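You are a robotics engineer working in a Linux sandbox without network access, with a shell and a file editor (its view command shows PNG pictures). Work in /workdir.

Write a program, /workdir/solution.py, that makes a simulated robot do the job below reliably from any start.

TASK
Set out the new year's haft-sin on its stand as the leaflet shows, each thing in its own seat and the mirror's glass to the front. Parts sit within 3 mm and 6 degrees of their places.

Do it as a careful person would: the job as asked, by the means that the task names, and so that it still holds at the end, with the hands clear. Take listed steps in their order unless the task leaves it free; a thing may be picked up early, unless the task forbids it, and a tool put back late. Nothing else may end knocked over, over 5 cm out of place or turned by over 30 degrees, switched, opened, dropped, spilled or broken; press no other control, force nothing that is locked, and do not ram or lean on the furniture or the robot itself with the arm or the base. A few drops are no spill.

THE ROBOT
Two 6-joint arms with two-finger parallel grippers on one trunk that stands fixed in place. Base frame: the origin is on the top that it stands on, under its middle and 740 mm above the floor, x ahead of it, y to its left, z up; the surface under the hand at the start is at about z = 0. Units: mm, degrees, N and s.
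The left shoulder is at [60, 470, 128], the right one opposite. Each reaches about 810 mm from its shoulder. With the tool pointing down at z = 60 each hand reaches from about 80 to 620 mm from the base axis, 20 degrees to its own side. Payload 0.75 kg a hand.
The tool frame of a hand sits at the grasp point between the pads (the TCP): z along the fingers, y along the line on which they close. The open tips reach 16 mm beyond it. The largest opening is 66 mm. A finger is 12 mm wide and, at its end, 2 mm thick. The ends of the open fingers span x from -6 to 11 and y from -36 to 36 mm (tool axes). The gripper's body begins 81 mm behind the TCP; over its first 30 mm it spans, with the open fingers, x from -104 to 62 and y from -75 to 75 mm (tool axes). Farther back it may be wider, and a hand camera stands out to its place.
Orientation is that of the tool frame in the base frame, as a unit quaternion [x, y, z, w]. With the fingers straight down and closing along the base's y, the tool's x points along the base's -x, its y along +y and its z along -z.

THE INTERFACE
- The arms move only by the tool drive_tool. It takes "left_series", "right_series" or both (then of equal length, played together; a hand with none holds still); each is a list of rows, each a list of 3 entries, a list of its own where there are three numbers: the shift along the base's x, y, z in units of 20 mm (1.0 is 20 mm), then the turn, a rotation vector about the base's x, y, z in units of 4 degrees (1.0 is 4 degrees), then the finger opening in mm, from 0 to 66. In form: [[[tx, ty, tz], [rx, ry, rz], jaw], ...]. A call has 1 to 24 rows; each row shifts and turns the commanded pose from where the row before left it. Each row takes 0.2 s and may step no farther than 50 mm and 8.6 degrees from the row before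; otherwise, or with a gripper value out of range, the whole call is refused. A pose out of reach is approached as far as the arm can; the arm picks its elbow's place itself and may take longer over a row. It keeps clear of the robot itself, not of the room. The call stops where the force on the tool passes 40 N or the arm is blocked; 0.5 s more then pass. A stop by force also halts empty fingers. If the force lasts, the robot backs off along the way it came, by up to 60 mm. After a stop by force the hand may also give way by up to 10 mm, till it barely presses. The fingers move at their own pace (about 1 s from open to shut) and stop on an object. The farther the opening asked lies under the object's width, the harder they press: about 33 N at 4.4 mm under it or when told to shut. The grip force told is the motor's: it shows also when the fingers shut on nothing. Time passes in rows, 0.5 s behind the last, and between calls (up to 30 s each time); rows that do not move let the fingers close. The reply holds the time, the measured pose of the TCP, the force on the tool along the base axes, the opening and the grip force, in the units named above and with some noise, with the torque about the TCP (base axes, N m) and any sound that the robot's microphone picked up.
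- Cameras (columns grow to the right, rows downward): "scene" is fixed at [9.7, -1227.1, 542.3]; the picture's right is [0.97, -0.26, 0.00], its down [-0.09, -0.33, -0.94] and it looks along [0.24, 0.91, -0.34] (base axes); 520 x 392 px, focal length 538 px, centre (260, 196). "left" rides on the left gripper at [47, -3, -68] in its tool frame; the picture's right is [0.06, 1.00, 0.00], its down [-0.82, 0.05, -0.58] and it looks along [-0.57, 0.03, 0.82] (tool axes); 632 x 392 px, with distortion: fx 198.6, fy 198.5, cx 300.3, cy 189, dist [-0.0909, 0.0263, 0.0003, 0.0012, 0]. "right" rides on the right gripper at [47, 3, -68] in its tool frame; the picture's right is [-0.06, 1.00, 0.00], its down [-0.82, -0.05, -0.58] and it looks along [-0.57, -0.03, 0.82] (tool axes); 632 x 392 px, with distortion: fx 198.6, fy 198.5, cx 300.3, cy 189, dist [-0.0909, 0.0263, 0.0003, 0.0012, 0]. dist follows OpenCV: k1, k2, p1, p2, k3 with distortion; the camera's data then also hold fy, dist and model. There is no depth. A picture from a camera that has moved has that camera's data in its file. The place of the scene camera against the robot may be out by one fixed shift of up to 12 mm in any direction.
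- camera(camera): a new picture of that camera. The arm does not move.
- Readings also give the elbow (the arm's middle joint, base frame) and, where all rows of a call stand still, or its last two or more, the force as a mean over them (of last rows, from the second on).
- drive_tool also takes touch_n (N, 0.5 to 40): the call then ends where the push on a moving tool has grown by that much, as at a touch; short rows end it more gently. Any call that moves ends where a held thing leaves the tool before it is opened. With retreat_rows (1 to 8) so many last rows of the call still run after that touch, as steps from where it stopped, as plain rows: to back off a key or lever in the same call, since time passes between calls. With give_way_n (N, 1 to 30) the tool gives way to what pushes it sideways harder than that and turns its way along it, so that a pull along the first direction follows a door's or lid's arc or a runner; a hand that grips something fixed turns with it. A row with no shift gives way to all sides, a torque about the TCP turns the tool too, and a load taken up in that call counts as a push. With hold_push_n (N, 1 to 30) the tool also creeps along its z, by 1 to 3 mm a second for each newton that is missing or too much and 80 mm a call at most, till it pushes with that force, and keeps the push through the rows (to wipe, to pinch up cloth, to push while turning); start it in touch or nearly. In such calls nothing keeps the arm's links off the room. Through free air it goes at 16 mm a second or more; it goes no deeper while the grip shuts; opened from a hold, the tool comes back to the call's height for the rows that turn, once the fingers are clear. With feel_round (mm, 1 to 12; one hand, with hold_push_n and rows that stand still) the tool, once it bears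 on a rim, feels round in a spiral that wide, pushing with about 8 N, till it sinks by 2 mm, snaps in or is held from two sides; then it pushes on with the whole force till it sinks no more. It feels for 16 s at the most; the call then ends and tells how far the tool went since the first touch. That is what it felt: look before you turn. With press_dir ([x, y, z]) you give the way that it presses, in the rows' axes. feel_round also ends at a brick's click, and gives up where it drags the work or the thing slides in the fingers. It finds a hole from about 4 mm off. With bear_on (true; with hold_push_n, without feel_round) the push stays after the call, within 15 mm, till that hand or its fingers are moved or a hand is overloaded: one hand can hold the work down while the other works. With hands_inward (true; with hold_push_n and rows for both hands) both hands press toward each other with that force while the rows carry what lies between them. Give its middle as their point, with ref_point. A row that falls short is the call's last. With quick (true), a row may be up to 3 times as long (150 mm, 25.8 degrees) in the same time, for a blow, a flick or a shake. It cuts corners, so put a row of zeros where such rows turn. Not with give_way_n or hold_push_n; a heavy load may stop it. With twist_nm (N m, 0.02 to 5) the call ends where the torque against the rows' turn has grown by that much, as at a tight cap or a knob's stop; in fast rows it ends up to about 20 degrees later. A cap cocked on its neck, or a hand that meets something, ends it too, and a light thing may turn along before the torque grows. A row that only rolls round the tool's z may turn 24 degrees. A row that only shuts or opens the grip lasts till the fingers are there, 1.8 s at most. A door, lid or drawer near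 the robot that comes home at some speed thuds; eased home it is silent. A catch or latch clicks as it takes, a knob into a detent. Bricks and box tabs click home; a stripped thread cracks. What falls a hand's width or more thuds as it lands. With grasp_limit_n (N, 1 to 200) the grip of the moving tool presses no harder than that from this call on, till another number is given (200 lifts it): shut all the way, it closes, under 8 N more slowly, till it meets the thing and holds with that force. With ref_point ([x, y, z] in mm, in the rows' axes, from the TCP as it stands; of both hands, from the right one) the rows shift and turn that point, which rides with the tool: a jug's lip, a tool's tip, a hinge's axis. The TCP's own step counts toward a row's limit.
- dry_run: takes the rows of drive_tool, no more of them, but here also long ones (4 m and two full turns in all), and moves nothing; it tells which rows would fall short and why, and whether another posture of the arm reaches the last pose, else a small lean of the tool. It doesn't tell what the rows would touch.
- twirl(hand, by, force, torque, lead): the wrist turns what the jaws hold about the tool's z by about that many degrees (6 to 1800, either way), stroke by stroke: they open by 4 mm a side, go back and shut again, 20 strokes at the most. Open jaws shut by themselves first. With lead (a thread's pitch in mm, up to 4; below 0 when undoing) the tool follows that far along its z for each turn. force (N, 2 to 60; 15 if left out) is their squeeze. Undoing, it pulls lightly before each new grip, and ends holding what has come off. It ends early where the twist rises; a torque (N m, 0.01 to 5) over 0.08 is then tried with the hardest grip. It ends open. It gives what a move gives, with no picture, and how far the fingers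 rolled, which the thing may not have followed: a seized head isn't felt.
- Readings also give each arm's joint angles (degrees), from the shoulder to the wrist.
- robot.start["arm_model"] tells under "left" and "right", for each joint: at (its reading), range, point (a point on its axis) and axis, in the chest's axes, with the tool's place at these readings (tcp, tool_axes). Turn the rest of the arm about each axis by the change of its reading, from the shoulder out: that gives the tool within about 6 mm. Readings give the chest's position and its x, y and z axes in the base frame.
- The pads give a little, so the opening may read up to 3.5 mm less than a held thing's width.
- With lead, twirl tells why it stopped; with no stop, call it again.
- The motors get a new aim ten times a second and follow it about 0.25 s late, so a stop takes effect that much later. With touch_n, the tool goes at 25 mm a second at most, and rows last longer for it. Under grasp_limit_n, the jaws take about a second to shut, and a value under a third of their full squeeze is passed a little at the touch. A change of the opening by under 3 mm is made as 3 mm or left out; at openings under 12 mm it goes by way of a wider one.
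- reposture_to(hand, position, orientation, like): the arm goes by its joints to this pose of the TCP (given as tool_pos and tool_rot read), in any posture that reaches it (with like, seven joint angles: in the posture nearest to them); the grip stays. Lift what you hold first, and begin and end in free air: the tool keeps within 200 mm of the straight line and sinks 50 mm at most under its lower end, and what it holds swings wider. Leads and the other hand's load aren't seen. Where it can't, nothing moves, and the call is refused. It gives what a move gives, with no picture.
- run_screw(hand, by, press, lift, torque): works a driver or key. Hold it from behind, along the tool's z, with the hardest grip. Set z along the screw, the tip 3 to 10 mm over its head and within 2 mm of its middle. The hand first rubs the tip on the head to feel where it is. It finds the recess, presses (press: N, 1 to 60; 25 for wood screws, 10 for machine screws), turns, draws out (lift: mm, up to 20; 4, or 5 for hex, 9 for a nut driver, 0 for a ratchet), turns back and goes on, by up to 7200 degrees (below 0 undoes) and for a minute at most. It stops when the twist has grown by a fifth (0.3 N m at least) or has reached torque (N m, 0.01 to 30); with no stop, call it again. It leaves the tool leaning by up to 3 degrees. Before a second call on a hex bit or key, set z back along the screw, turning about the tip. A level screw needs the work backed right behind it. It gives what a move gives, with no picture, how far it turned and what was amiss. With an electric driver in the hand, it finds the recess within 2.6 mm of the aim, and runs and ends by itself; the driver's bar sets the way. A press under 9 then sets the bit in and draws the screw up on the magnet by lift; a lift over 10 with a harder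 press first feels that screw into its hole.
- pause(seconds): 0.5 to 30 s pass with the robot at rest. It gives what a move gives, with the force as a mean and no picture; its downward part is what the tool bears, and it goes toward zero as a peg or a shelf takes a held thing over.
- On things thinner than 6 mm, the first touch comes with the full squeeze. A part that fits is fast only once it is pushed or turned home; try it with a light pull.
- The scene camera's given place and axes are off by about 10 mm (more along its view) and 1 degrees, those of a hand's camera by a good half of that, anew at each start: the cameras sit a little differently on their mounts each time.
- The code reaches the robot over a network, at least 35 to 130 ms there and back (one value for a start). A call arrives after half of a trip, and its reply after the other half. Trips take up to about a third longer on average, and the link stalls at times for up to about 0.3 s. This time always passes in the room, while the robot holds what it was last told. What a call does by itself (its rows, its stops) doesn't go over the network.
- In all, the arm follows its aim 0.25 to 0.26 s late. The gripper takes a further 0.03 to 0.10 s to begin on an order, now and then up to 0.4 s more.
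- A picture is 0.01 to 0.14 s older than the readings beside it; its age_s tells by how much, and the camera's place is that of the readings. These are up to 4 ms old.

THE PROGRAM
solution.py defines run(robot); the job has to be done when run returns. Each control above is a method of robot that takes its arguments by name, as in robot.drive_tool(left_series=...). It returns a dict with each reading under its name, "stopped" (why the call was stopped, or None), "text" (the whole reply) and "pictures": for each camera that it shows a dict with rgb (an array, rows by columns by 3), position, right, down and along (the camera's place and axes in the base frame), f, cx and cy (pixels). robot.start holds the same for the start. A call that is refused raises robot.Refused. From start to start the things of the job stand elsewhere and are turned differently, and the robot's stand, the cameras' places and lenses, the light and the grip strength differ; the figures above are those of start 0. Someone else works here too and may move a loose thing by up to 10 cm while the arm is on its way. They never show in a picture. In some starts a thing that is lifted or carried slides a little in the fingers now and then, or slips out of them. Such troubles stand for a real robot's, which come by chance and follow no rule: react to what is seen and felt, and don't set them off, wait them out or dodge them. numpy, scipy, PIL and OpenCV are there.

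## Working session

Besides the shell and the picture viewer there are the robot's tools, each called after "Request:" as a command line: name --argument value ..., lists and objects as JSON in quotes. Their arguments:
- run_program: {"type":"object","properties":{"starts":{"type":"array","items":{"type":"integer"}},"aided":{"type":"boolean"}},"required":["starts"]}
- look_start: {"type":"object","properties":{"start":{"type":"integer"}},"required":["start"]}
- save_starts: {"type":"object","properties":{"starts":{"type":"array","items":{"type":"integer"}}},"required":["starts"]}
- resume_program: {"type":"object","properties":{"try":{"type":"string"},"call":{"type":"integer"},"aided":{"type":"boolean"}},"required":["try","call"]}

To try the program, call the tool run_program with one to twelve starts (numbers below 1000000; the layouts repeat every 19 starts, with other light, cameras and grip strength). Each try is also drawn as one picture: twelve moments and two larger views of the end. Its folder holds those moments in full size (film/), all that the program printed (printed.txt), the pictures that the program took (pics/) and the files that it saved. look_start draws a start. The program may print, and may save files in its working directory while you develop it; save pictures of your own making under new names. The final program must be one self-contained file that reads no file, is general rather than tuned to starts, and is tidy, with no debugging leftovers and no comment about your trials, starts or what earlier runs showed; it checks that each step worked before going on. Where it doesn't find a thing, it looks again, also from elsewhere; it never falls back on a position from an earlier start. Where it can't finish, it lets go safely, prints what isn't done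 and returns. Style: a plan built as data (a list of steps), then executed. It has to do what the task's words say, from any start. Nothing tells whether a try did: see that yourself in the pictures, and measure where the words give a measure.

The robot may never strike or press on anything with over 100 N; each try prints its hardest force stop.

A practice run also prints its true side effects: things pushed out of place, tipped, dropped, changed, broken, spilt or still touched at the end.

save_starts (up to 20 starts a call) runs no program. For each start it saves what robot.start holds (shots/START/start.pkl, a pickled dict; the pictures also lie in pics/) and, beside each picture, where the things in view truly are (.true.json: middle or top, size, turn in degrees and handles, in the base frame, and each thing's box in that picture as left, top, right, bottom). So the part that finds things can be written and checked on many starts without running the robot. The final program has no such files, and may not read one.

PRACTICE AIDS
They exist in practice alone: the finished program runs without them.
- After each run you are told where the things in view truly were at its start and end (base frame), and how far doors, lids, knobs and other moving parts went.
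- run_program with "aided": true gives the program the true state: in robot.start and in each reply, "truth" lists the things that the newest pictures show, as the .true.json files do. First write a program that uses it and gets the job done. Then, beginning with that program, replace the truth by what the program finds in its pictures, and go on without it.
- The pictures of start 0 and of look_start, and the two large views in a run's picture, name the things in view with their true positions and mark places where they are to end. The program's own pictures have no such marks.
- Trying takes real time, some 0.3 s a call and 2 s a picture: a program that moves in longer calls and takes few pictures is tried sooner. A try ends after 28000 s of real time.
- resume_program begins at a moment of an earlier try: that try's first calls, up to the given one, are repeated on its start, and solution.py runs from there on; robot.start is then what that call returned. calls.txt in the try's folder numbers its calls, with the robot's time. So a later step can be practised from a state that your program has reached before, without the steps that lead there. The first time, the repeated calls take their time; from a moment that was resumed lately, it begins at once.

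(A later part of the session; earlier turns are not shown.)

```bash
cd /workdir; cat src/b_shape.py; cat src/c_view.py
```

```text
# -------------------------------------------------------------------- shapes

@dataclass(eq=False)
class Piece:
    """A convex part of a thing, or a flat patch (decal) on such a part."""
    points: np.ndarray
    colour: str
    decals: list = field(default_factory=list)
    dark: bool = False      # it looks darker than whatever lies round it
    crisp: bool = True      # its border with the thing's other pieces shows
    floor: float = -np.inf  # its outline is only true above this height

    def faces(self, eye):
        a, b, c = self.points[np.arange(3) * len(self.points) // 3]
        return np.cross(b - a, c - a) @ (eye - a) > 0


def ring(radius, z, x=0.0, y=0.0, count=40):
    angles = np.arange(count) * 2 * np.pi / count
    return np.c_[x + radius * np.cos(angles), y + radius * np.sin(angles), np.full(count, z)]


def lathed(colour, *profile, at=(0, 0), decals=(), **looks):
    """A piece turned about an upright axis through (radius, height) points."""
    return Piece(np.vstack([ring(*point, *at) for point in profile]), colour, list(decals), **looks)


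def polygon(*corners):
    """Points along a polygon's sides, close enough together to be cut off behind a camera."""
    corners = np.array(corners, float)
    return np.vstack([np.linspace(a, b, int(length(b - a) / 10) + 1, endpoint=False)
                      for a, b in zip(corners, np.roll(corners, -1, 0))])


def rectangle(x0, x1, y0, y1, z):
    return polygon((x0, y0, z), (x1, y0, z), (x1, y1, z), (x0, y1, z))


def block(colour, x0, x1, y0, y1, z0, z1, decals=(), **looks):
    top = rectangle(x0, x1, y0, y1, z1)
    return Piece(np.vstack([rectangle(x0, x1, y0, y1, z0), top]), colour,
                 [Piece(top, colour), *decals], **looks)


def finger_shape(jaw, sections):
    """Both fingers from (z, x from, x to, inner y, outer y) cuts, y beyond the opening."""
    points = np.array([(x, jaw / 2 + y, z) for z, x0, x1, y0, y1 in sections
                       for x in (x0, x1) for y in (y0, y1)])
    return [Piece(points * [1, side, 1], "finger", dark=True, floor=sections[-1][0] + 2)
            for side in (1, -1)]


def arch(x, *corners):
    """The corners of a pointed arch that faces the front, from its (y, z) corners on one side."""
    return np.array([(x, -y, z) for y, z in corners] + [(x, y, z) for y, z in corners[-2::-1]])


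def mirror_shape():
    rim = [(49.3, 19), (49.3, 100.5), (35.3, 128), (0, 149.8)]
    glass = arch(-5.8, (41.3, 26), (41.3, 96.7), (29.5, 120), (0, 138.7))
    return [Piece(np.vstack([arch(x, *rim) for x in (-5.8, 5.8)]), "gold",
                  [Piece(glass, "any", floor=30)], floor=24)]


def stand_shape():
    def hole(outline):
        return Piece(outline, "wood", dark=True)

    board = [hole(ring(SEAT_RADIUS, BOARD_TOP, x, y)) for x, ys in BOWL_ROWS for y in ys]
    step = [hole(ring(SEAT_RADIUS, STEP_TOP, BACK_ROW, side * STICK_Y)) for side in (1, -1)]
    slot = hole(rectangle(BACK_ROW - 4.1, BACK_ROW + 4.1, -25.3, 25.3, STEP_TOP))
    cups = [lathed("gold", (8, 25), (20.2, 38), (20.2, 39.7), at=(0, side * CUP_Y), floor=36)
            for side in (1, -1)]
    return [block("wood", -108, 108, -168, 168, TRAY_TOP, BOARD_TOP, board, dark=True, floor=10),
            block("wood", 44.1, 108, -168, 168, BOARD_TOP, STEP_TOP, step + [slot], dark=True), *cups]


FINGERTIP = [(14.7, -1.0, 8.8, 0, 1.7), (-20, -13.9, 15.6, 3.6, 17.5)]
FINGER_PARTS = [[FINGERTIP[0], (-36, -19.8, 19, 5.2, 25)],
                [(-32, -19, 19, 4.8, 25), (-45, -24, 26, 5, 45), (-75, -34, 26, 6, 50)]]

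# The stand, in its own axes: origin on the table under its middle, x to its back.
TRAY_TOP, BOARD_TOP, STEP_TOP = 6.0, 23.7, 41.5
FRONT_ROW, MIDDLE_ROW, BACK_ROW = -73.9, -3.9, 76.1
BOWL_ROWS = [(FRONT_ROW, (-114, -38, 38, 114)), (MIDDLE_ROW, (-76, 0, 76))]
SEAT_RADIUS, STICK_Y, CUP_Y = 16.4, 122.1, 142.0
STAND = stand_shape()


@dataclass(eq=False)
class Kind:
    """A kind of thing, in its own axes: origin under its foot, z up."""
    name: str
    shape: list
    signs: list          # (colour, points) to know it by; "not red" is for points round it
    radius: float
    height: float
    hold: float          # the height at which it is gripped
    width: float         # how wide it is there
    squeeze: float       # the force that it is gripped with
    count: int = 1
    round: bool = True


def spots(*rings):
    return np.vstack([ring(radius, z, count=12 if radius > 5 else 3) for radius, z in rings])


def bowl(name, glaze, filling, height=34, *heap):
    rim = [Piece(ring(28.1, 34.2), glaze), Piece(ring(24.9, 34.2), filling)]
    shape = [lathed("any", (18, 5), (24.6, 13), (28.1, 21), (28.1, 34.2), decals=rim), *heap]
    signs = [(filling, spots((5, 34), (18, 34))), (glaze, spots((26.5, 34))),
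             ("not " + filling, spots((40, 34)))]
    return Kind(name, shape, signs, 28.3, height, hold=27, width=56.2, squeeze=20)


def egg(name, paint):
    heights, radii = [0, 4, 10, 17, 25, 33, 40, 45, 48], [7, 11.5, 15.9, 18.7, 18.9, 16.6, 13, 7.5, 2]
    cuts = [0, 25, 28.7, 36.2, 38.2, 48]
    shape = [lathed(colour, *[(np.interp(z, heights, radii), z)
                              for z in [low, high] + [z for z in heights if low < z < high]])
             for colour, low, high in zip([paint, "gold"] * 3, cuts, cuts[1:])]
    signs = [(paint, spots((2, 42), (9, 41))), ("not " + paint, spots((26, 28)))]
    return Kind(name, shape, signs, 19, 48, hold=22, width=38, squeeze=20)


APPLE = Kind("apple", [lathed("red", (9, 0), (17.6, 8), (20.9, 19), (19, 32.5)),
                       lathed("red", (19, 32.5), (10, 38))],
             [("red", spots((4, 30), (12, 28), (18, 24))), ("not red", spots((28, 22)))],
             21.3, 42, hold=26, width=41, squeeze=14)
GARLIC = Kind("garlic", [lathed("lilac", (10, 0), (16.3, 6), (19.7, 14.4), (17.7, 22), (7, 29)),
                         lathed("lilac", (7, 29), (3.9, 40), crisp=False)],
              [("lilac", spots((4, 24), (10, 20), (16, 16))), ("not lilac", spots((27, 16)))],
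              20.5, 40, hold=17, width=39, squeeze=14)
STICK = Kind("candlestick",
             [lathed("gold", (15, 0), (15, 5.2), (7, 13), crisp=False),
              lathed("gold", (7, 13), (8.1, 22), (5.7, 36), crisp=False),
              lathed("gold", (6, 37), (9.2, 41), (6, 46), crisp=False),
              lathed("gold", (16.9, 49.2), (16.9, 51.2), crisp=False),
              lathed("gold", (11.1, 51.2), (11.1, 66.5), crisp=False,
                     decals=[Piece(ring(6.9, 66.5), "any", dark=True)])],
             [("gold", spots((2, 25), (13, 50))), ("gold", spots((11, 4))), ("gold", spots((9, 65))),
              ("not gold", spots((25, 56)))],
             17, 67, hold=59, width=22.2, squeeze=25, count=2)
CANDLE = Kind("candle", [lathed("red", (5.9, 0), (6.2, 77.5), (2.4, 85.3))],
              [("red", spots((2, 55), (2, 75))), ("red", spots((2, 28), (2, 40))),
               ("not red", spots((16, 75)))],
              6.5, 90, hold=66, width=12.4, squeeze=18, count=2)
MIRROR = Kind("mirror", mirror_shape(),
              [("gold", arch(0, (31, 124), (15, 135), (0, 144))),
               ("gold", [(0, 45, z) for z in range(40, 110, 15)]),
               ("gold", [(0, -45, z) for z in range(40, 110, 15)])],
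              50, 150, hold=140, width=11.6, squeeze=33, round=False)
COIN_BOWL = bowl("coin bowl", "blue", "gold", 37)
SUMAC_BOWL = bowl("sumac bowl", "white", "wine", 41)
PURPLE_BOWL = bowl("purple bowl", "purple", "purple")
YELLOW_BOWL = bowl("yellow bowl", "gold", "gold")
PUDDING_BOWL = bowl("pudding bowl", "pink", "brown")
OLEASTER_BOWL = bowl("oleaster bowl", "green", "brown", 42)
SPROUT_BOWL = bowl("sprout bowl", "teal", "grass", 62, lathed("grass", (22, 35), (24, 56), floor=np.inf))
RED_EGG, BLUE_EGG = egg("red egg", "red"), egg("blue egg", "blue")
KINDS = [STICK, CANDLE, MIRROR, OLEASTER_BOWL, SPROUT_BOWL, PUDDING_BOWL, BLUE_EGG, RED_EGG,
         PURPLE_BOWL, COIN_BOWL, YELLOW_BOWL, SUMAC_BOWL, GARLIC, APPLE]


@dataclass(eq=False)
class Thing:
    """A thing in the room, and where it was last seen."""
    kind: Kind
    pose: np.ndarray

    @property
    def place(self):
        return self.pose[:3, 3]


# ------------------------------------------------------------------ pictures

# Hue, saturation and value, with the table as white.
COLOURS = {
    "red": ((-10, 9), (0.42, 1), (0.45, 2)),
    "gold": ((35, 52), (0.33, 1), (0.45, 2)),
    "green": ((110, 150), (0.16, 1), (0.5, 2)),
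    "grass": ((72, 150), (0.28, 1), (0, 0.62)),
    "teal": ((175, 198), (0.2, 1), (0.45, 2)),
    "blue": ((212, 234), (0.2, 1), (0.4, 2)),
    "purple": ((254, 282), (0.22, 1), (0, 2)),
    "lilac": ((240, 310), (0.035, 0.16), (0.55, 2)),
    "pink": ((305, 352), (0.09, 0.3), (0.8, 2)),
    "wine": ((330, 351), (0.2, 0.7), (0, 0.75)),
    "brown": ((5, 26), (0.22, 0.7), (0, 0.85)),
    "wood": ((10, 27), (0.16, 0.8), (0, 1.0)),
    "white": ((0, 360), (0, 0.13), (0.8, 2)),
}


def within(values, low, high):
    """1 between two bounds, fading to 0 a third beyond either."""
    return np.minimum(3 * values / max(low, 1e-6) - 2, 4 - 3 * values / high).clip(0, 1)


class View:
    """A hand camera's picture, undistorted, and the pose it was taken from."""

    BORDER = np.array([24, 16])

    def __init__(self, picture, joints, jaw):
        self.joints, self.jaw = joints, jaw
        self.pose = self.tool = None
        self.focal = np.array([picture["f"], picture.get("fy", picture["f"])])
        centre = np.array([picture["cx"], picture["cy"]])
        self.centre = centre + self.BORDER
        raw = np.asarray(picture["rgb"], np.float32) / 255
        self.size = np.array(raw.shape[1::-1]) + 2 * self.BORDER
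        lens = [np.c_[np.r_[np.diag(self.focal), [[0, 0]]], np.r_[c, 1]] for c in (centre, self.centre)]
        maps = cv2.initUndistortRectifyMap(lens[0], np.array(picture.get("dist", [0.] * 5), float),
                                           None, lens[1], tuple(self.size.tolist()), cv2.CV_32FC1)
        self.inside = cv2.remap(np.ones(raw.shape[:2], np.uint8), *maps, cv2.INTER_NEAREST)
        rgb = cv2.remap(raw, *maps, cv2.INTER_CUBIC, borderMode=cv2.BORDER_REPLICATE)
        self.rgb = cv2.GaussianBlur(rgb / self.white(raw), (0, 0), 0.6).clip(0.01, None)
        self.tones = self.rgb @ np.float32([[0.35, 1.2, 0.4], [0.45, -1.2, 0.4], [0.2, 0, -0.8]])
        self.hsv = cv2.cvtColor(self.rgb, cv2.COLOR_RGB2HSV)
        self.likeness, self.slopes = {}, {}

    @staticmethod
    def white(raw):
        """The colour of the pale table and tray in this picture."""
        pixels = cv2.blur(raw, (5, 5))[::4, ::4].reshape(-1, 3)
        top, bottom = pixels.max(1), pixels.min(1)
        pale = (bottom > 0.68 * top) & (top > 0.55 * np.percentile(top, 95))
        if pale.sum() < 50:
            return np.float32([0.8, 0.8, 0.8])
        unclipped = pale & (top < 0.97)
        tinted = pixels[unclipped if unclipped.sum() > 50 else pale]
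        tint = np.median(tinted / tinted.mean(1, keepdims=True), 0)
        return (tint * np.median(pixels[pale].mean(1))).astype(np.float32)

    def like(self, colour):
        """How much each pixel looks like a named colour, from 0 to 1."""
        if colour not in self.likeness:
            hue, saturation, value = cv2.split(self.hsv)
            (first, last), saturations, values = COLOURS[colour]
            off_hue = abs((hue - (first + last) / 2 + 180) % 360 - 180) - (last - first) / 2
            self.likeness[colour] = ((1 - off_hue / 8).clip(0, 1) * within(saturation, *saturations)
                                     * within(value, *values))
        return self.likeness[colour]

    def pixels(self, local):
        """Pixels of points given in the camera's own axes."""
        return local[..., :2] / np.maximum(local[..., 2:], 1e-3) * self.focal + self.centre

    def project(self, points):
        return self.pixels(carry(inverse(self.pose), points))

    def on_level(self, pixels, height):
        """Where the rays through these pixels meet a level plane."""
        flat = (np.asarray(pixels, float) - self.centre) / self.focal
        rays = np.concatenate([flat, np.ones(flat.shape[:-1] + (1,))], -1) @ self.pose[:3, :3].T
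        eye = self.pose[:3, 3]
        return eye + rays * (height - eye[2]) / np.minimum(rays[..., 2:], -1e-3)

    def hulls(self, shape, pose):
        """(piece, its hull in pixels, the hull's corners on the thing), back to front."""
        local = inverse(self.pose) @ pose
        eye = inverse(local)[:3, 3]
        for solid in sorted(shape, key=lambda s: -abs(s.points[:, 2].mean() - eye[2])):
            for piece in [solid] + [d for d in solid.decals if d.faces(eye)]:
                seen = carry(local, piece.points)
                ahead = seen[:, 2] > 3
                if ahead.sum() >= 3:
                    pixels = self.pixels(seen[ahead])
                    order = cv2.convexHull(pixels.astype(np.float32), returnPoints=False)[:, 0]
                    yield piece, pixels[order], piece.points[ahead][order]

    def paint(self, hulls):
        """A picture of which hull lies on top at each pixel, counted from 1."""
        labels = np.zeros(self.size[::-1], np.uint8)
        for number, (_, pixels, _) in enumerate(hulls, 1):
            cv2.fillConvexPoly(labels, np.rint(pixels * 16).astype(np.int32), number % 256 or 1, shift=4)
        return labels

    def unhidden(self, bodies=()):
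        """The pixels that neither the fingers nor these (shape, pose) bodies cover."""
        bodies = list(bodies) + [(finger_shape(self.jaw, part), self.tool) for part in FINGER_PARTS]
        covered = self.paint(h for shape, pose in bodies for h in self.hulls(shape, pose))
        free = (self.inside > 0) & (covered == 0)
        return cv2.erode(free.astype(np.uint8), np.ones((7, 7), np.uint8), borderValue=0)

    def outline(self, shape, pose, free, spacing=3.0):
        """Visible edge points on the thing, their outward normals and their pieces."""
        hulls = list(self.hulls(shape, pose))
        labels, local = self.paint(hulls), inverse(self.pose) @ pose
        found = [(np.zeros((0, 3)), np.zeros((0, 2)), np.zeros(0, object))]
        for number, (piece, pixels, corners) in enumerate(hulls, 1):
            sides = np.roll(pixels, -1, 0) - pixels
            spans = length(sides, axis=1) + 1e-9
            along = np.arange(0, spans.sum(), spacing)
            side = np.searchsorted(np.cumsum(spans), along, side="right")
            part = (along - (np.cumsum(spans) - spans)[side]) / spans[side]
            after = (side + 1) % len(pixels)
            depth = carry(local, corners)[:, 2]
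            weight = part / depth[after] / (part / depth[after] + (1 - part) / depth[side])
            points = corners[side] + (corners[after] - corners[side]) * weight[:, None]
            normals = sides[side, ::-1] * [1, -1] / spans[side, None]
            at = pixels[side] + sides[side] * part[:, None]
            inner = lookup(labels, at - 1.2 * normals).astype(int)
            outer = lookup(labels, at + 1.7 * normals)
            own = (inner >= number) & (inner <= number + len(piece.decals))
            keep = own & (outer < number) & (lookup(free, at) > 0) & (points[:, 2] > piece.floor)
            if not piece.crisp:
                keep &= outer == 0
            found.append((points[keep], normals[keep], np.full(keep.sum(), piece, object)))
        return [np.concatenate(column) for column in zip(*found)]

    def contrast(self, pixels, normals, dark, blur):
        """How clearly an edge runs through each pixel, square to its normal, from 0 to 1."""
        if blur not in self.slopes:
            soft = cv2.GaussianBlur(self.tones, (0, 0), blur)
            across, down = (cv2.Sobel(soft, cv2.CV_32F, *way, scale=blur / 3) for way in ((1, 0), (0, 1)))
            self.slopes[blur] = [across[..., 0].copy(), down[..., 0].copy(), (across ** 2).sum(2),
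                                 (across * down).sum(2), (down ** 2).sum(2)]
        at, (u, v) = pixels.astype(np.float32), normals.T.astype(np.float32)
        x, y, xx, xy, yy = (cv2.remap(image, at, None, cv2.INTER_LINEAR) for image in self.slopes[blur])
        square = (u * u * xx + 2 * u * v * xy + v * v * yy).clip(0)
        strength = np.where(dark, u * x + v * y, np.sqrt(square)) - np.sqrt((xx + yy - square).clip(0))
        return strength.clip(0) / (abs(strength) + 0.1)

    def edges(self, pixels, normals, dark, reach):
        """Distance along each normal to the likeliest edge, and that edge's strength."""
        steps = np.arange(-reach - 1.5, reach + 1.51, 0.5)
        at = (pixels[:, None] + normals[:, None] * steps[:, None]).astype(np.float32)
        tones = cv2.remap(self.tones, at, None, cv2.INTER_LINEAR, borderMode=cv2.BORDER_REPLICATE)
        slope, steps = tones[:, 4:] - tones[:, :-4], steps[2:-2]
        slope = np.where(dark[:, None], slope[..., 0], length(slope, axis=2))
        middle = slope[:, 1:-1]
        peak = (middle >= slope[:, :-2]) & (middle > slope[:, 2:]) & (middle > 0.02)
        merit = peak * np.sqrt(middle.clip(0, 0.4)) * np.exp(-(steps[1:-1] / reach) ** 2)
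        rows, best = np.arange(len(pixels)), merit.argmax(1) + 1
        before, top, after = (slope[rows, best + k] for k in (-1, 0, 1))
        finer = (0.25 * (before - after) / np.minimum(before - 2 * top + after, -1e-9)).clip(-0.5, 0.5)
        return steps[best] + finer, top * (merit.max(1) > 0)


def lookup(image, pixels):
    """The image's values at the nearest pixels; zero beyond its border."""
    column, row = np.moveaxis(np.rint(pixels).astype(int), -1, 0)
    inside = (column >= 0) & (column < image.shape[1]) & (row >= 0) & (row < image.shape[0])
    return image[row * inside, column * inside] * inside


@dataclass
class Fit:
    """A pose fitted to edges, what the edges tell of it, and how many agree."""
    pose: np.ndarray
    information: np.ndarray
    hits: int
    share: float


def best_match(looks, shape, guess, poses, blur):
    """Of many poses near a guess, the one whose outline lies best on the pictures' edges."""
    scores = np.zeros(len(poses))
    for view, free in looks:
        points, normals, pieces = view.outline(shape, guess, free, spacing=2 + 2 * blur)
        if len(points):
            pixels = view.pixels(carry(inverse(view.pose) @ poses, points))
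            dark = np.array([piece.dark for piece in pieces])
            scores += (view.contrast(pixels, normals, dark, blur) * lookup(free, pixels)).sum(1)
    return poses[scores.argmax()] if scores.any() else guess


def lattice(spans, spacings):
    """Every step, in three shifts and three turns, on a grid within the spans."""
    counts = np.ceil(np.array(spans) / spacings - 0.25).astype(int)
    return np.array(list(itertools.product(*[range(-n, n + 1) for n in counts]))) * spacings


def fit_edges(looks, shape, guess, spread, reaches=(4, 3, 2, 2), anchor=None):
    """Moves a shape till its outline lies on the edges in (view, free mask) looks.

    `spread` tells how far, in three shifts and three turns, the pose may stray
    from `anchor` (the guess, if none is given).
    """
    pose, prior = guess, np.diag(1 / np.square(np.array(spread, float)))
    anchor = guess if anchor is None else anchor
    information, hits, total = np.zeros((6, 6)), 0, 0
    for reach in reaches:
        marks = []
        for view, free in looks:
            points, normals, pieces = view.outline(shape, pose, free)
            if len(points):
                pixels = view.project(carry(pose, points))
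                dark = np.array([piece.dark for piece in pieces])
                distance, strength = view.edges(pixels, normals, dark, reach)
                edge = (pixels * normals).sum(1) + distance
                marks.append((view, points, normals, edge, np.minimum(strength / 0.12, 1)))
        if not marks:
            return Fit(guess, np.zeros((6, 6)), 0, 0.0)
        for _ in range(3):
            information, pull = np.zeros((6, 6)), prior @ offset(anchor, pose)
            hits = total = 0
            for view, points, normals, edge, weight in marks:
                world = carry(pose, points)
                local = carry(inverse(view.pose), world)
                across = normals * view.focal / local[:, 2:]
                slope = np.c_[across, -(across * local[:, :2]).sum(1) / local[:, 2]] @ view.pose[:3, :3].T
                jacobian = np.c_[slope, np.radians(np.cross(world - pose[:3, 3], slope))]
                error = edge - (view.pixels(local) * normals).sum(1)
                trust = weight / (1 + (error / (0.3 * reach)) ** 2) ** 2
                information += jacobian.T @ (jacobian * trust[:, None])
                pull += jacobian.T @ (trust * error)
                hits, total = hits + int(((abs(error) < 0.9) & (weight > 0)).sum()), total + len(error)
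            pose = nudged(pose, np.linalg.solve(information + prior, pull))
    return Fit(pose, information, hits, hits / total)
```

```bash
cd /workdir; cat src/d_arm.py; cat src/e_see.py
```

```text
# ---------------------------------------------------------------------- arms

class Trouble(Exception):
    """A move or a step didn't go as it should."""


# How far an arm may be out: joint zeros, place of its base, shift and turn of its camera.
FLAW_SPREAD = np.array([2, 1, 1, 4, 4, 5, 10, 10, 4, 6, 6, 6, 0.6, 0.6, 0.6])
FRICTION = np.array([0.22, 0.55, 0.45, 0.05, 0.05, 0.15])  # how far a moving joint trails
LEARNING = np.array([0.6, 0.8, 0.8, 0.3, 0.3, 0.5])      # how much of a miss is put down to sag
OPEN = 66.0


def camera_pose(picture):
    axes = np.array([picture[axis] for axis in ("right", "down", "along")]).T
    return frame(picture["position"], Rotation.from_matrix(axes).as_matrix())


class Arm:
    """An arm and its camera; it drives to true poses despite friction and false readings."""

    def __init__(self, robot, side):
        self.robot, self.side = robot, side
        model = robot.start["arm_model"][side]
        self.linkage = Linkage(np.add(robot.start["chest position"], model["point"][1]),
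                               np.sign(model["axis"][0][2]))
        self.flaws = np.zeros(len(FLAW_SPREAD))
        self.read(robot.pause(seconds=1))
        self.command = self.linkage.forward(self.joints)
        self.mount = inverse(self.command) @ camera_pose(self.picture())
        self.sag = np.zeros(6)
        self.jaw = OPEN
        self.load, self.grip = None, np.eye(4)  # what it holds, and that thing's pose in the tool

    def read(self, reply):
        """Takes up a reply; the tool's place refines the joints' rounded angles."""
        joints = np.delete(reply[self.side + "_joint angles"], 2)
        tips = self.linkage.forward(joints + np.eye(7, 6) * 0.01)[:, :3, 3]
        slope = (tips[:6] - tips[6]).T / 0.01
        miss = reply[self.side + "_tool_pos"] - tips[6]
        self.joints = joints + slope.T @ np.linalg.solve(slope @ slope.T + np.eye(3), miss)
        self.opening = reply[self.side + "_opening"]

    def tool_at(self, joints, flaws=None):
        flaws = self.flaws if flaws is None else flaws
        return shifted(self.linkage.forward(joints + flaws[:6]), flaws[6:9])

    def eye(self, flaws=None):
        """The camera's true pose in the tool's axes."""
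        return nudged(self.mount, (self.flaws if flaws is None else flaws)[9:])

    def joints_for(self, poses):
        return self.linkage.solve(shifted(poses, -self.flaws[6:9])) - self.flaws[:6]

    @property
    def tool(self):
        return self.tool_at(self.joints)

    def picture(self):
        return self.robot.camera(camera=self.side)["pictures"][self.side]

    def look(self):
        picture = self.picture()
        joints = self.linkage.solve(camera_pose(picture) @ inverse(self.mount))
        return self.locate(View(picture, joints, self.opening))

    def locate(self, view):
        view.tool = self.tool_at(view.joints)
        view.pose = view.tool @ self.eye()
        return view

    def reposture(self, pose):
        """Goes to a pose by the joints, after which the commanded pose is known exactly."""
        self.read(self.robot.reposture_to(hand=self.side, position=list(pose[:3, 3]),
                                          orientation=list(Rotation.from_matrix(pose[:3, :3]).as_quat())))
        self.command = pose

    def send(self, commands, jaw=None, still=2, **options):
        """Plays commanded poses, one to a row, and then rests for some rows."""
        self.jaw = self.jaw if jaw is None else float(np.clip(jaw, 0, OPEN))
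        rows = []
        for pose in commands:
            step, self.command = offset(pose, self.command), pose
            count = int(max(length(step[:3]) / 45, length(step[3:]) / 8)) + 1
            rows += [[list(step[:3] / 20 / count), list(step[3:] / 4 / count), self.jaw]] * count
        rows += [[[0, 0, 0], [0, 0, 0], self.jaw]] * still
        for first in range(0, len(rows), 24):
            reply = self.robot.drive_tool(**{self.side + "_series": rows[first:first + 24]}, **options)
            self.read(reply)
            if reply["stopped"]:
                self.command = self.linkage.forward(self.joints)
                raise Trouble(f"the {self.side} arm was stopped: {reply['stopped']}")

    def steer(self, path, still=2, **options):
        """Drives through joint angles, leading each joint that moves by its friction."""
        path = np.atleast_2d(path)
        before = np.vstack([self.joints, path[:-1]])
        lead = FRICTION * np.sign(path - before) * (abs(path - before) > 0.02)
        aims = path + self.sag + lead
        self.send(self.linkage.forward(aims), still=still, **options)
        self.sag = (self.sag + LEARNING * (path[-1] - self.joints) * (lead[-1] != 0)).clip(-3, 3)

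    def at_height(self, joints, point, height):
        """These joint angles with the shoulder turned to bring a point of the tool to a height."""
        joints = np.array(joints)
        for _ in range(3):
            here = carry(self.tool_at(joints), point)
            lever = length(here[:2] - self.linkage.shoulder[:2])
            joints[1] += np.degrees((here[2] - height) / lever)
        return joints

    def landing(self, joints, point, height):
        return carry(self.tool_at(self.at_height(joints, point, height)), point)[:2]

    def line_up(self, pose, point, rise, tolerance):
        """Hovers so that the shoulder alone can then lower a point of the tool to its place.

        Friction makes the big joints coarse, so the last trimming is left to the wrist.
        """
        goal = carry(pose, point)
        hover = self.at_height(self.joints_for(pose), point, goal[2] + rise)
        for _ in range(12):
            landing = self.landing(self.joints, point, goal[2])
            miss, wanted = goal[:2] - landing, self.joints.copy()
            astray = abs(hover - self.joints) > [0.3, np.inf, 0.6, 1.5, 1.5, 0.7]
            too_high = carry(self.tool, point)[2] - goal[2] - rise
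            note('  line',miss,'dz',too_high,'dq',hover-self.joints) #D
            if astray.any():
                wanted = np.where(astray | (abs(hover - self.joints) > 0.15), hover, wanted)
            elif length(miss) > tolerance:
                slope = np.array([self.landing(self.joints + step, point, goal[2]) - landing
                                  for step in np.eye(6)[3:5]]).T
                wanted[3:5] += slope.T @ np.linalg.solve(slope @ slope.T + 0.1 * np.eye(2), miss)
            elif abs(too_high) < 0.4 * rise:
                return True
            level = self.at_height(wanted, point, goal[2] + rise)
            wanted[1] = level[1] if abs(level[1] - self.joints[1]) > 0.03 * rise else self.joints[1]
            self.steer(wanted)
        return False

    def lower(self, point, height, rows=3):
        self.steer(np.linspace(self.joints, self.at_height(self.joints, point, height), rows + 1)[1:])


# --------------------------------------------------------------- calibration

@dataclass
class Sighting:
    """The stand or the fingers as a view showed them, and how far to trust that."""
    view: View
    seen: np.ndarray
    weight: np.ndarray

    @classmethod
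    def of(cls, view, camera, fit, slack):
        doubt = 6 * inverse(fit.information + 1e-4 * np.eye(6)) + np.diag(np.square(np.repeat(slack, 3)))
        return cls(view, inverse(camera) @ fit.pose, np.linalg.cholesky(inverse(doubt)).T)


def sight_fingers(arm, view, span):
    """Finds the fingertips in a view, within a span of where the arm's camera expects them."""
    eye, shape, pose = arm.eye(), finger_shape(view.jaw, FINGERTIP), np.eye(4)
    close = copy.copy(view)
    close.pose = eye
    looks = [(close, view.inside)]
    for reach, spacing, blur in ((span, 2, 2.5), (3, 1, 1)):
        steps = lattice([reach] * 3 + [0] * 3, spacing)
        pose = best_match(looks, shape, pose, nudged(pose, steps), blur)
    fit = fit_edges(looks, shape, pose, [5, 5, 5, 1, 1, 2], (4, 3, 2, 2))
    note('  fingers',arm.side,fit.hits,fit.share,offset(fit.pose,np.eye(4))) #D
    return Sighting.of(view, eye, fit, (0.8, 0.8)) if fit.share > 0.7 else None


def sight_stand(view, guess, span, things=()):
    """Finds the stand in a view whose direction may be out by some degrees."""
    looks, pose = [(view, view.unhidden((t.kind.shape, t.pose) for t in things))], guess
    for spans, spacings, blur in (([0, 0, 0, span, span, span], 1.2, 3),
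                                  ([0, 0, 2 * span, 1.8, 1.8, 1.8], [1, 1, 4, 0.6, 0.6, 0.6], 1.5)):
        steps = nudged(view.pose, lattice(spans, spacings)) @ inverse(view.pose)
        pose = best_match(looks, STAND, pose, steps @ pose, blur)
    fit = fit_edges(looks, STAND, pose, [15, 15, 15, 4, 4, 4], (6, 5, 4, 3, 3, 2, 2))
    note('  stand',fit.hits,fit.share,offset(fit.pose,guess)) #D
    return Sighting.of(view, view.pose, fit, (0.4, 0.08)) if fit.share > 0.6 and fit.hits > 120 else None


def level_pose(x, y, yaw):
    return frame((x, y, 0), turn(Z, yaw))


def yaw_of(pose):
    return np.degrees(np.arctan2(pose[..., 1, 0] - pose[..., 0, 1], pose[..., 0, 0] + pose[..., 1, 1]))


def calibrate(arms, stand, of_stand, of_fingers):
    """Fits the arms' flaws and the stand's pose to the sightings; returns that pose."""
    def errors(values):
        pose, found = level_pose(*values[:3]), [values[2:3] / 5]
        for arm, flaws in zip(arms, values[3:].reshape(len(arms), -1)):
            found.append(flaws / FLAW_SPREAD)
            eye = arm.eye(flaws)
            for sightings, origin in ((of_stand[arm], pose), (of_fingers[arm], np.eye(4))):
                if sightings:
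                    joints = np.array([s.view.joints for s in sightings])
                    tools = arm.tool_at(joints, flaws) if origin is pose else np.eye(4)
                    misses = offset(tools @ eye @ [s.seen for s in sightings], origin)
                    found.append(([s.weight for s in sightings] @ misses[..., None]).ravel())
        return np.concatenate(found)

    values = np.r_[stand[:2, 3], yaw_of(stand), np.ravel([arm.flaws for arm in arms])]
    for loss in ("soft_l1", "cauchy"):
        values = least_squares(errors, values, loss=loss, f_scale=2.5, max_nfev=20).x
    note('calibrated',values[:3],np.percentile(abs(errors(values)),[50,90,100]),'\n',values[3:].reshape(2,-1)) #D
    for arm, flaws in zip(arms, values[3:].reshape(len(arms), -1)):
        arm.flaws = flaws
    return level_pose(*values[:3])


# ------------------------------------------------------------ finding things

STAND_SIGNS = [("wood", np.vstack([rectangle(-95, 95, -155, 155, 30)[::5], spots((60, 30))])),
               ("not wood", rectangle(-135, 135, -195, 195, 25)[::5])]


def resemblance(looks, signs, poses):
    """How well the pictures show the signs' colours for a thing at each pose, from 0 to 1."""
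    score = np.ones(len(poses))
    for colour, points in signs:
        world, hits, seen = carry(poses, points), 0, 0.1 * len(points)
        for view, free in looks:
            pixels, rays = view.project(world), world - view.pose[:3, 3]
            weight = lookup(free, pixels) * (rays[..., 2] ** 2 / (rays ** 2).sum(-1)) ** 2
            hits += (lookup(view.like(colour.removeprefix("not ")), pixels) * weight).sum(1)
            seen += weight.sum(1)
        score *= 1 - hits / seen if colour.startswith("not ") else np.sqrt(hits / seen)
    return score


def grid(xs, ys, spacing):
    x, y = np.meshgrid(np.arange(*xs, spacing), np.arange(*ys, spacing))
    return np.c_[x.ravel(), y.ravel(), np.zeros(x.size)]


def rough_stand(views):
    """The stand's pose as one arm's views show it by its colour, or None."""
    looks = [(view, view.unhidden()) for view in views]
    places = grid((200, 500), (-250, 250), 12)
    poses = frame(places[:, None], turn(Z, np.arange(-16, 17, 4))).reshape(-1, 4, 4)
    score = resemblance(looks, STAND_SIGNS, poses)
    note('rough stand',score.max(),offset(poses[score.argmax()],np.eye(4))) #D
    return poses[score.argmax()] if score.max() > 0.3 else None


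def measure(looks, kind, guess, spread, search):
    """Fits a thing's outline, after trying poses up to `search` from the guess."""
    pose = guess
    lever = np.degrees(2 / max(kind.height, kind.radius))
    for spans, size, blur in ((search, 2.5, 2), (np.minimum(search, 2.5), 1, 1)):
        steps = lattice(spans, size * np.repeat([1, lever], 3))
        pose = best_match(looks, kind.shape, pose, nudged(pose, steps), blur)
    return fit_edges(looks, kind.shape, pose, spread, (3, 2, 2), anchor=guess)


def candidates(looks, kind, places):
    """(merit, thing) for the likeliest of these places for a kind of thing."""
    colour, points = kind.signs[0]
    middle = [(0, 0, np.mean(points, 0)[2])]
    poses = frame(places[resemblance(looks, [(colour, middle)], frame(places)) > 0.35])
    score = resemblance(looks, kind.signs, poses)
    for _ in range(kind.count + 2):
        if not (score > 0.15).any():
            return
        best = poses[score.argmax()]
        near = sorted(looks, key=lambda look: -clearness(*look, carry(best, middle[0])))[:3]
        fit = measure(near, kind, best, [8, 8, 4, 2, 2, 0.01 if kind.round else 8], [5, 5, 2.5, 0, 0, 0])
        colours = resemblance(looks, kind.signs, fit.pose[None])[0]
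        note('    cand',kind.name,fit.pose[:3,3],score.max(),colours,fit.share,fit.hits) #D
        yield max(score.max(), colours) * fit.share, Thing(kind, fit.pose)
        score[length(poses[:, :3, 3] - best[:3, 3], axis=1) < 30] = 0


def clearness(view, free, point):
    """How well a view shows the surroundings of a point."""
    around = point + ring(25, 0, count=8)
    ray = point - view.pose[:3, 3]
    return lookup(free, view.project(around)).mean() ** 2 * -ray[2] / length(ray) ** 2


def apart(a, b):
    """Whether two things can both be where they were seen."""
    room = sum(thing.kind.radius if thing.kind.round else 8 for thing in (a, b))
    return length(a.place[:2] - b.place[:2]) > 0.7 * room


def find_things(looks, wanted, places, others=()):
    """The things of the wanted kinds (named once for each) that the pictures show."""
    ranked = sorted((found for kind in dict.fromkeys(wanted) for found in candidates(looks, kind, places)),
                    key=lambda found: -found[0])
    wanted, things = list(wanted), []
    for merit, thing in ranked:
        if merit > 0.15 and thing.kind in wanted and all(apart(thing, t) for t in [*things, *others]):
            wanted.remove(thing.kind)
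            things.append(thing)
            note('  found',thing.kind.name,thing.place,merit) #D
    return things
```

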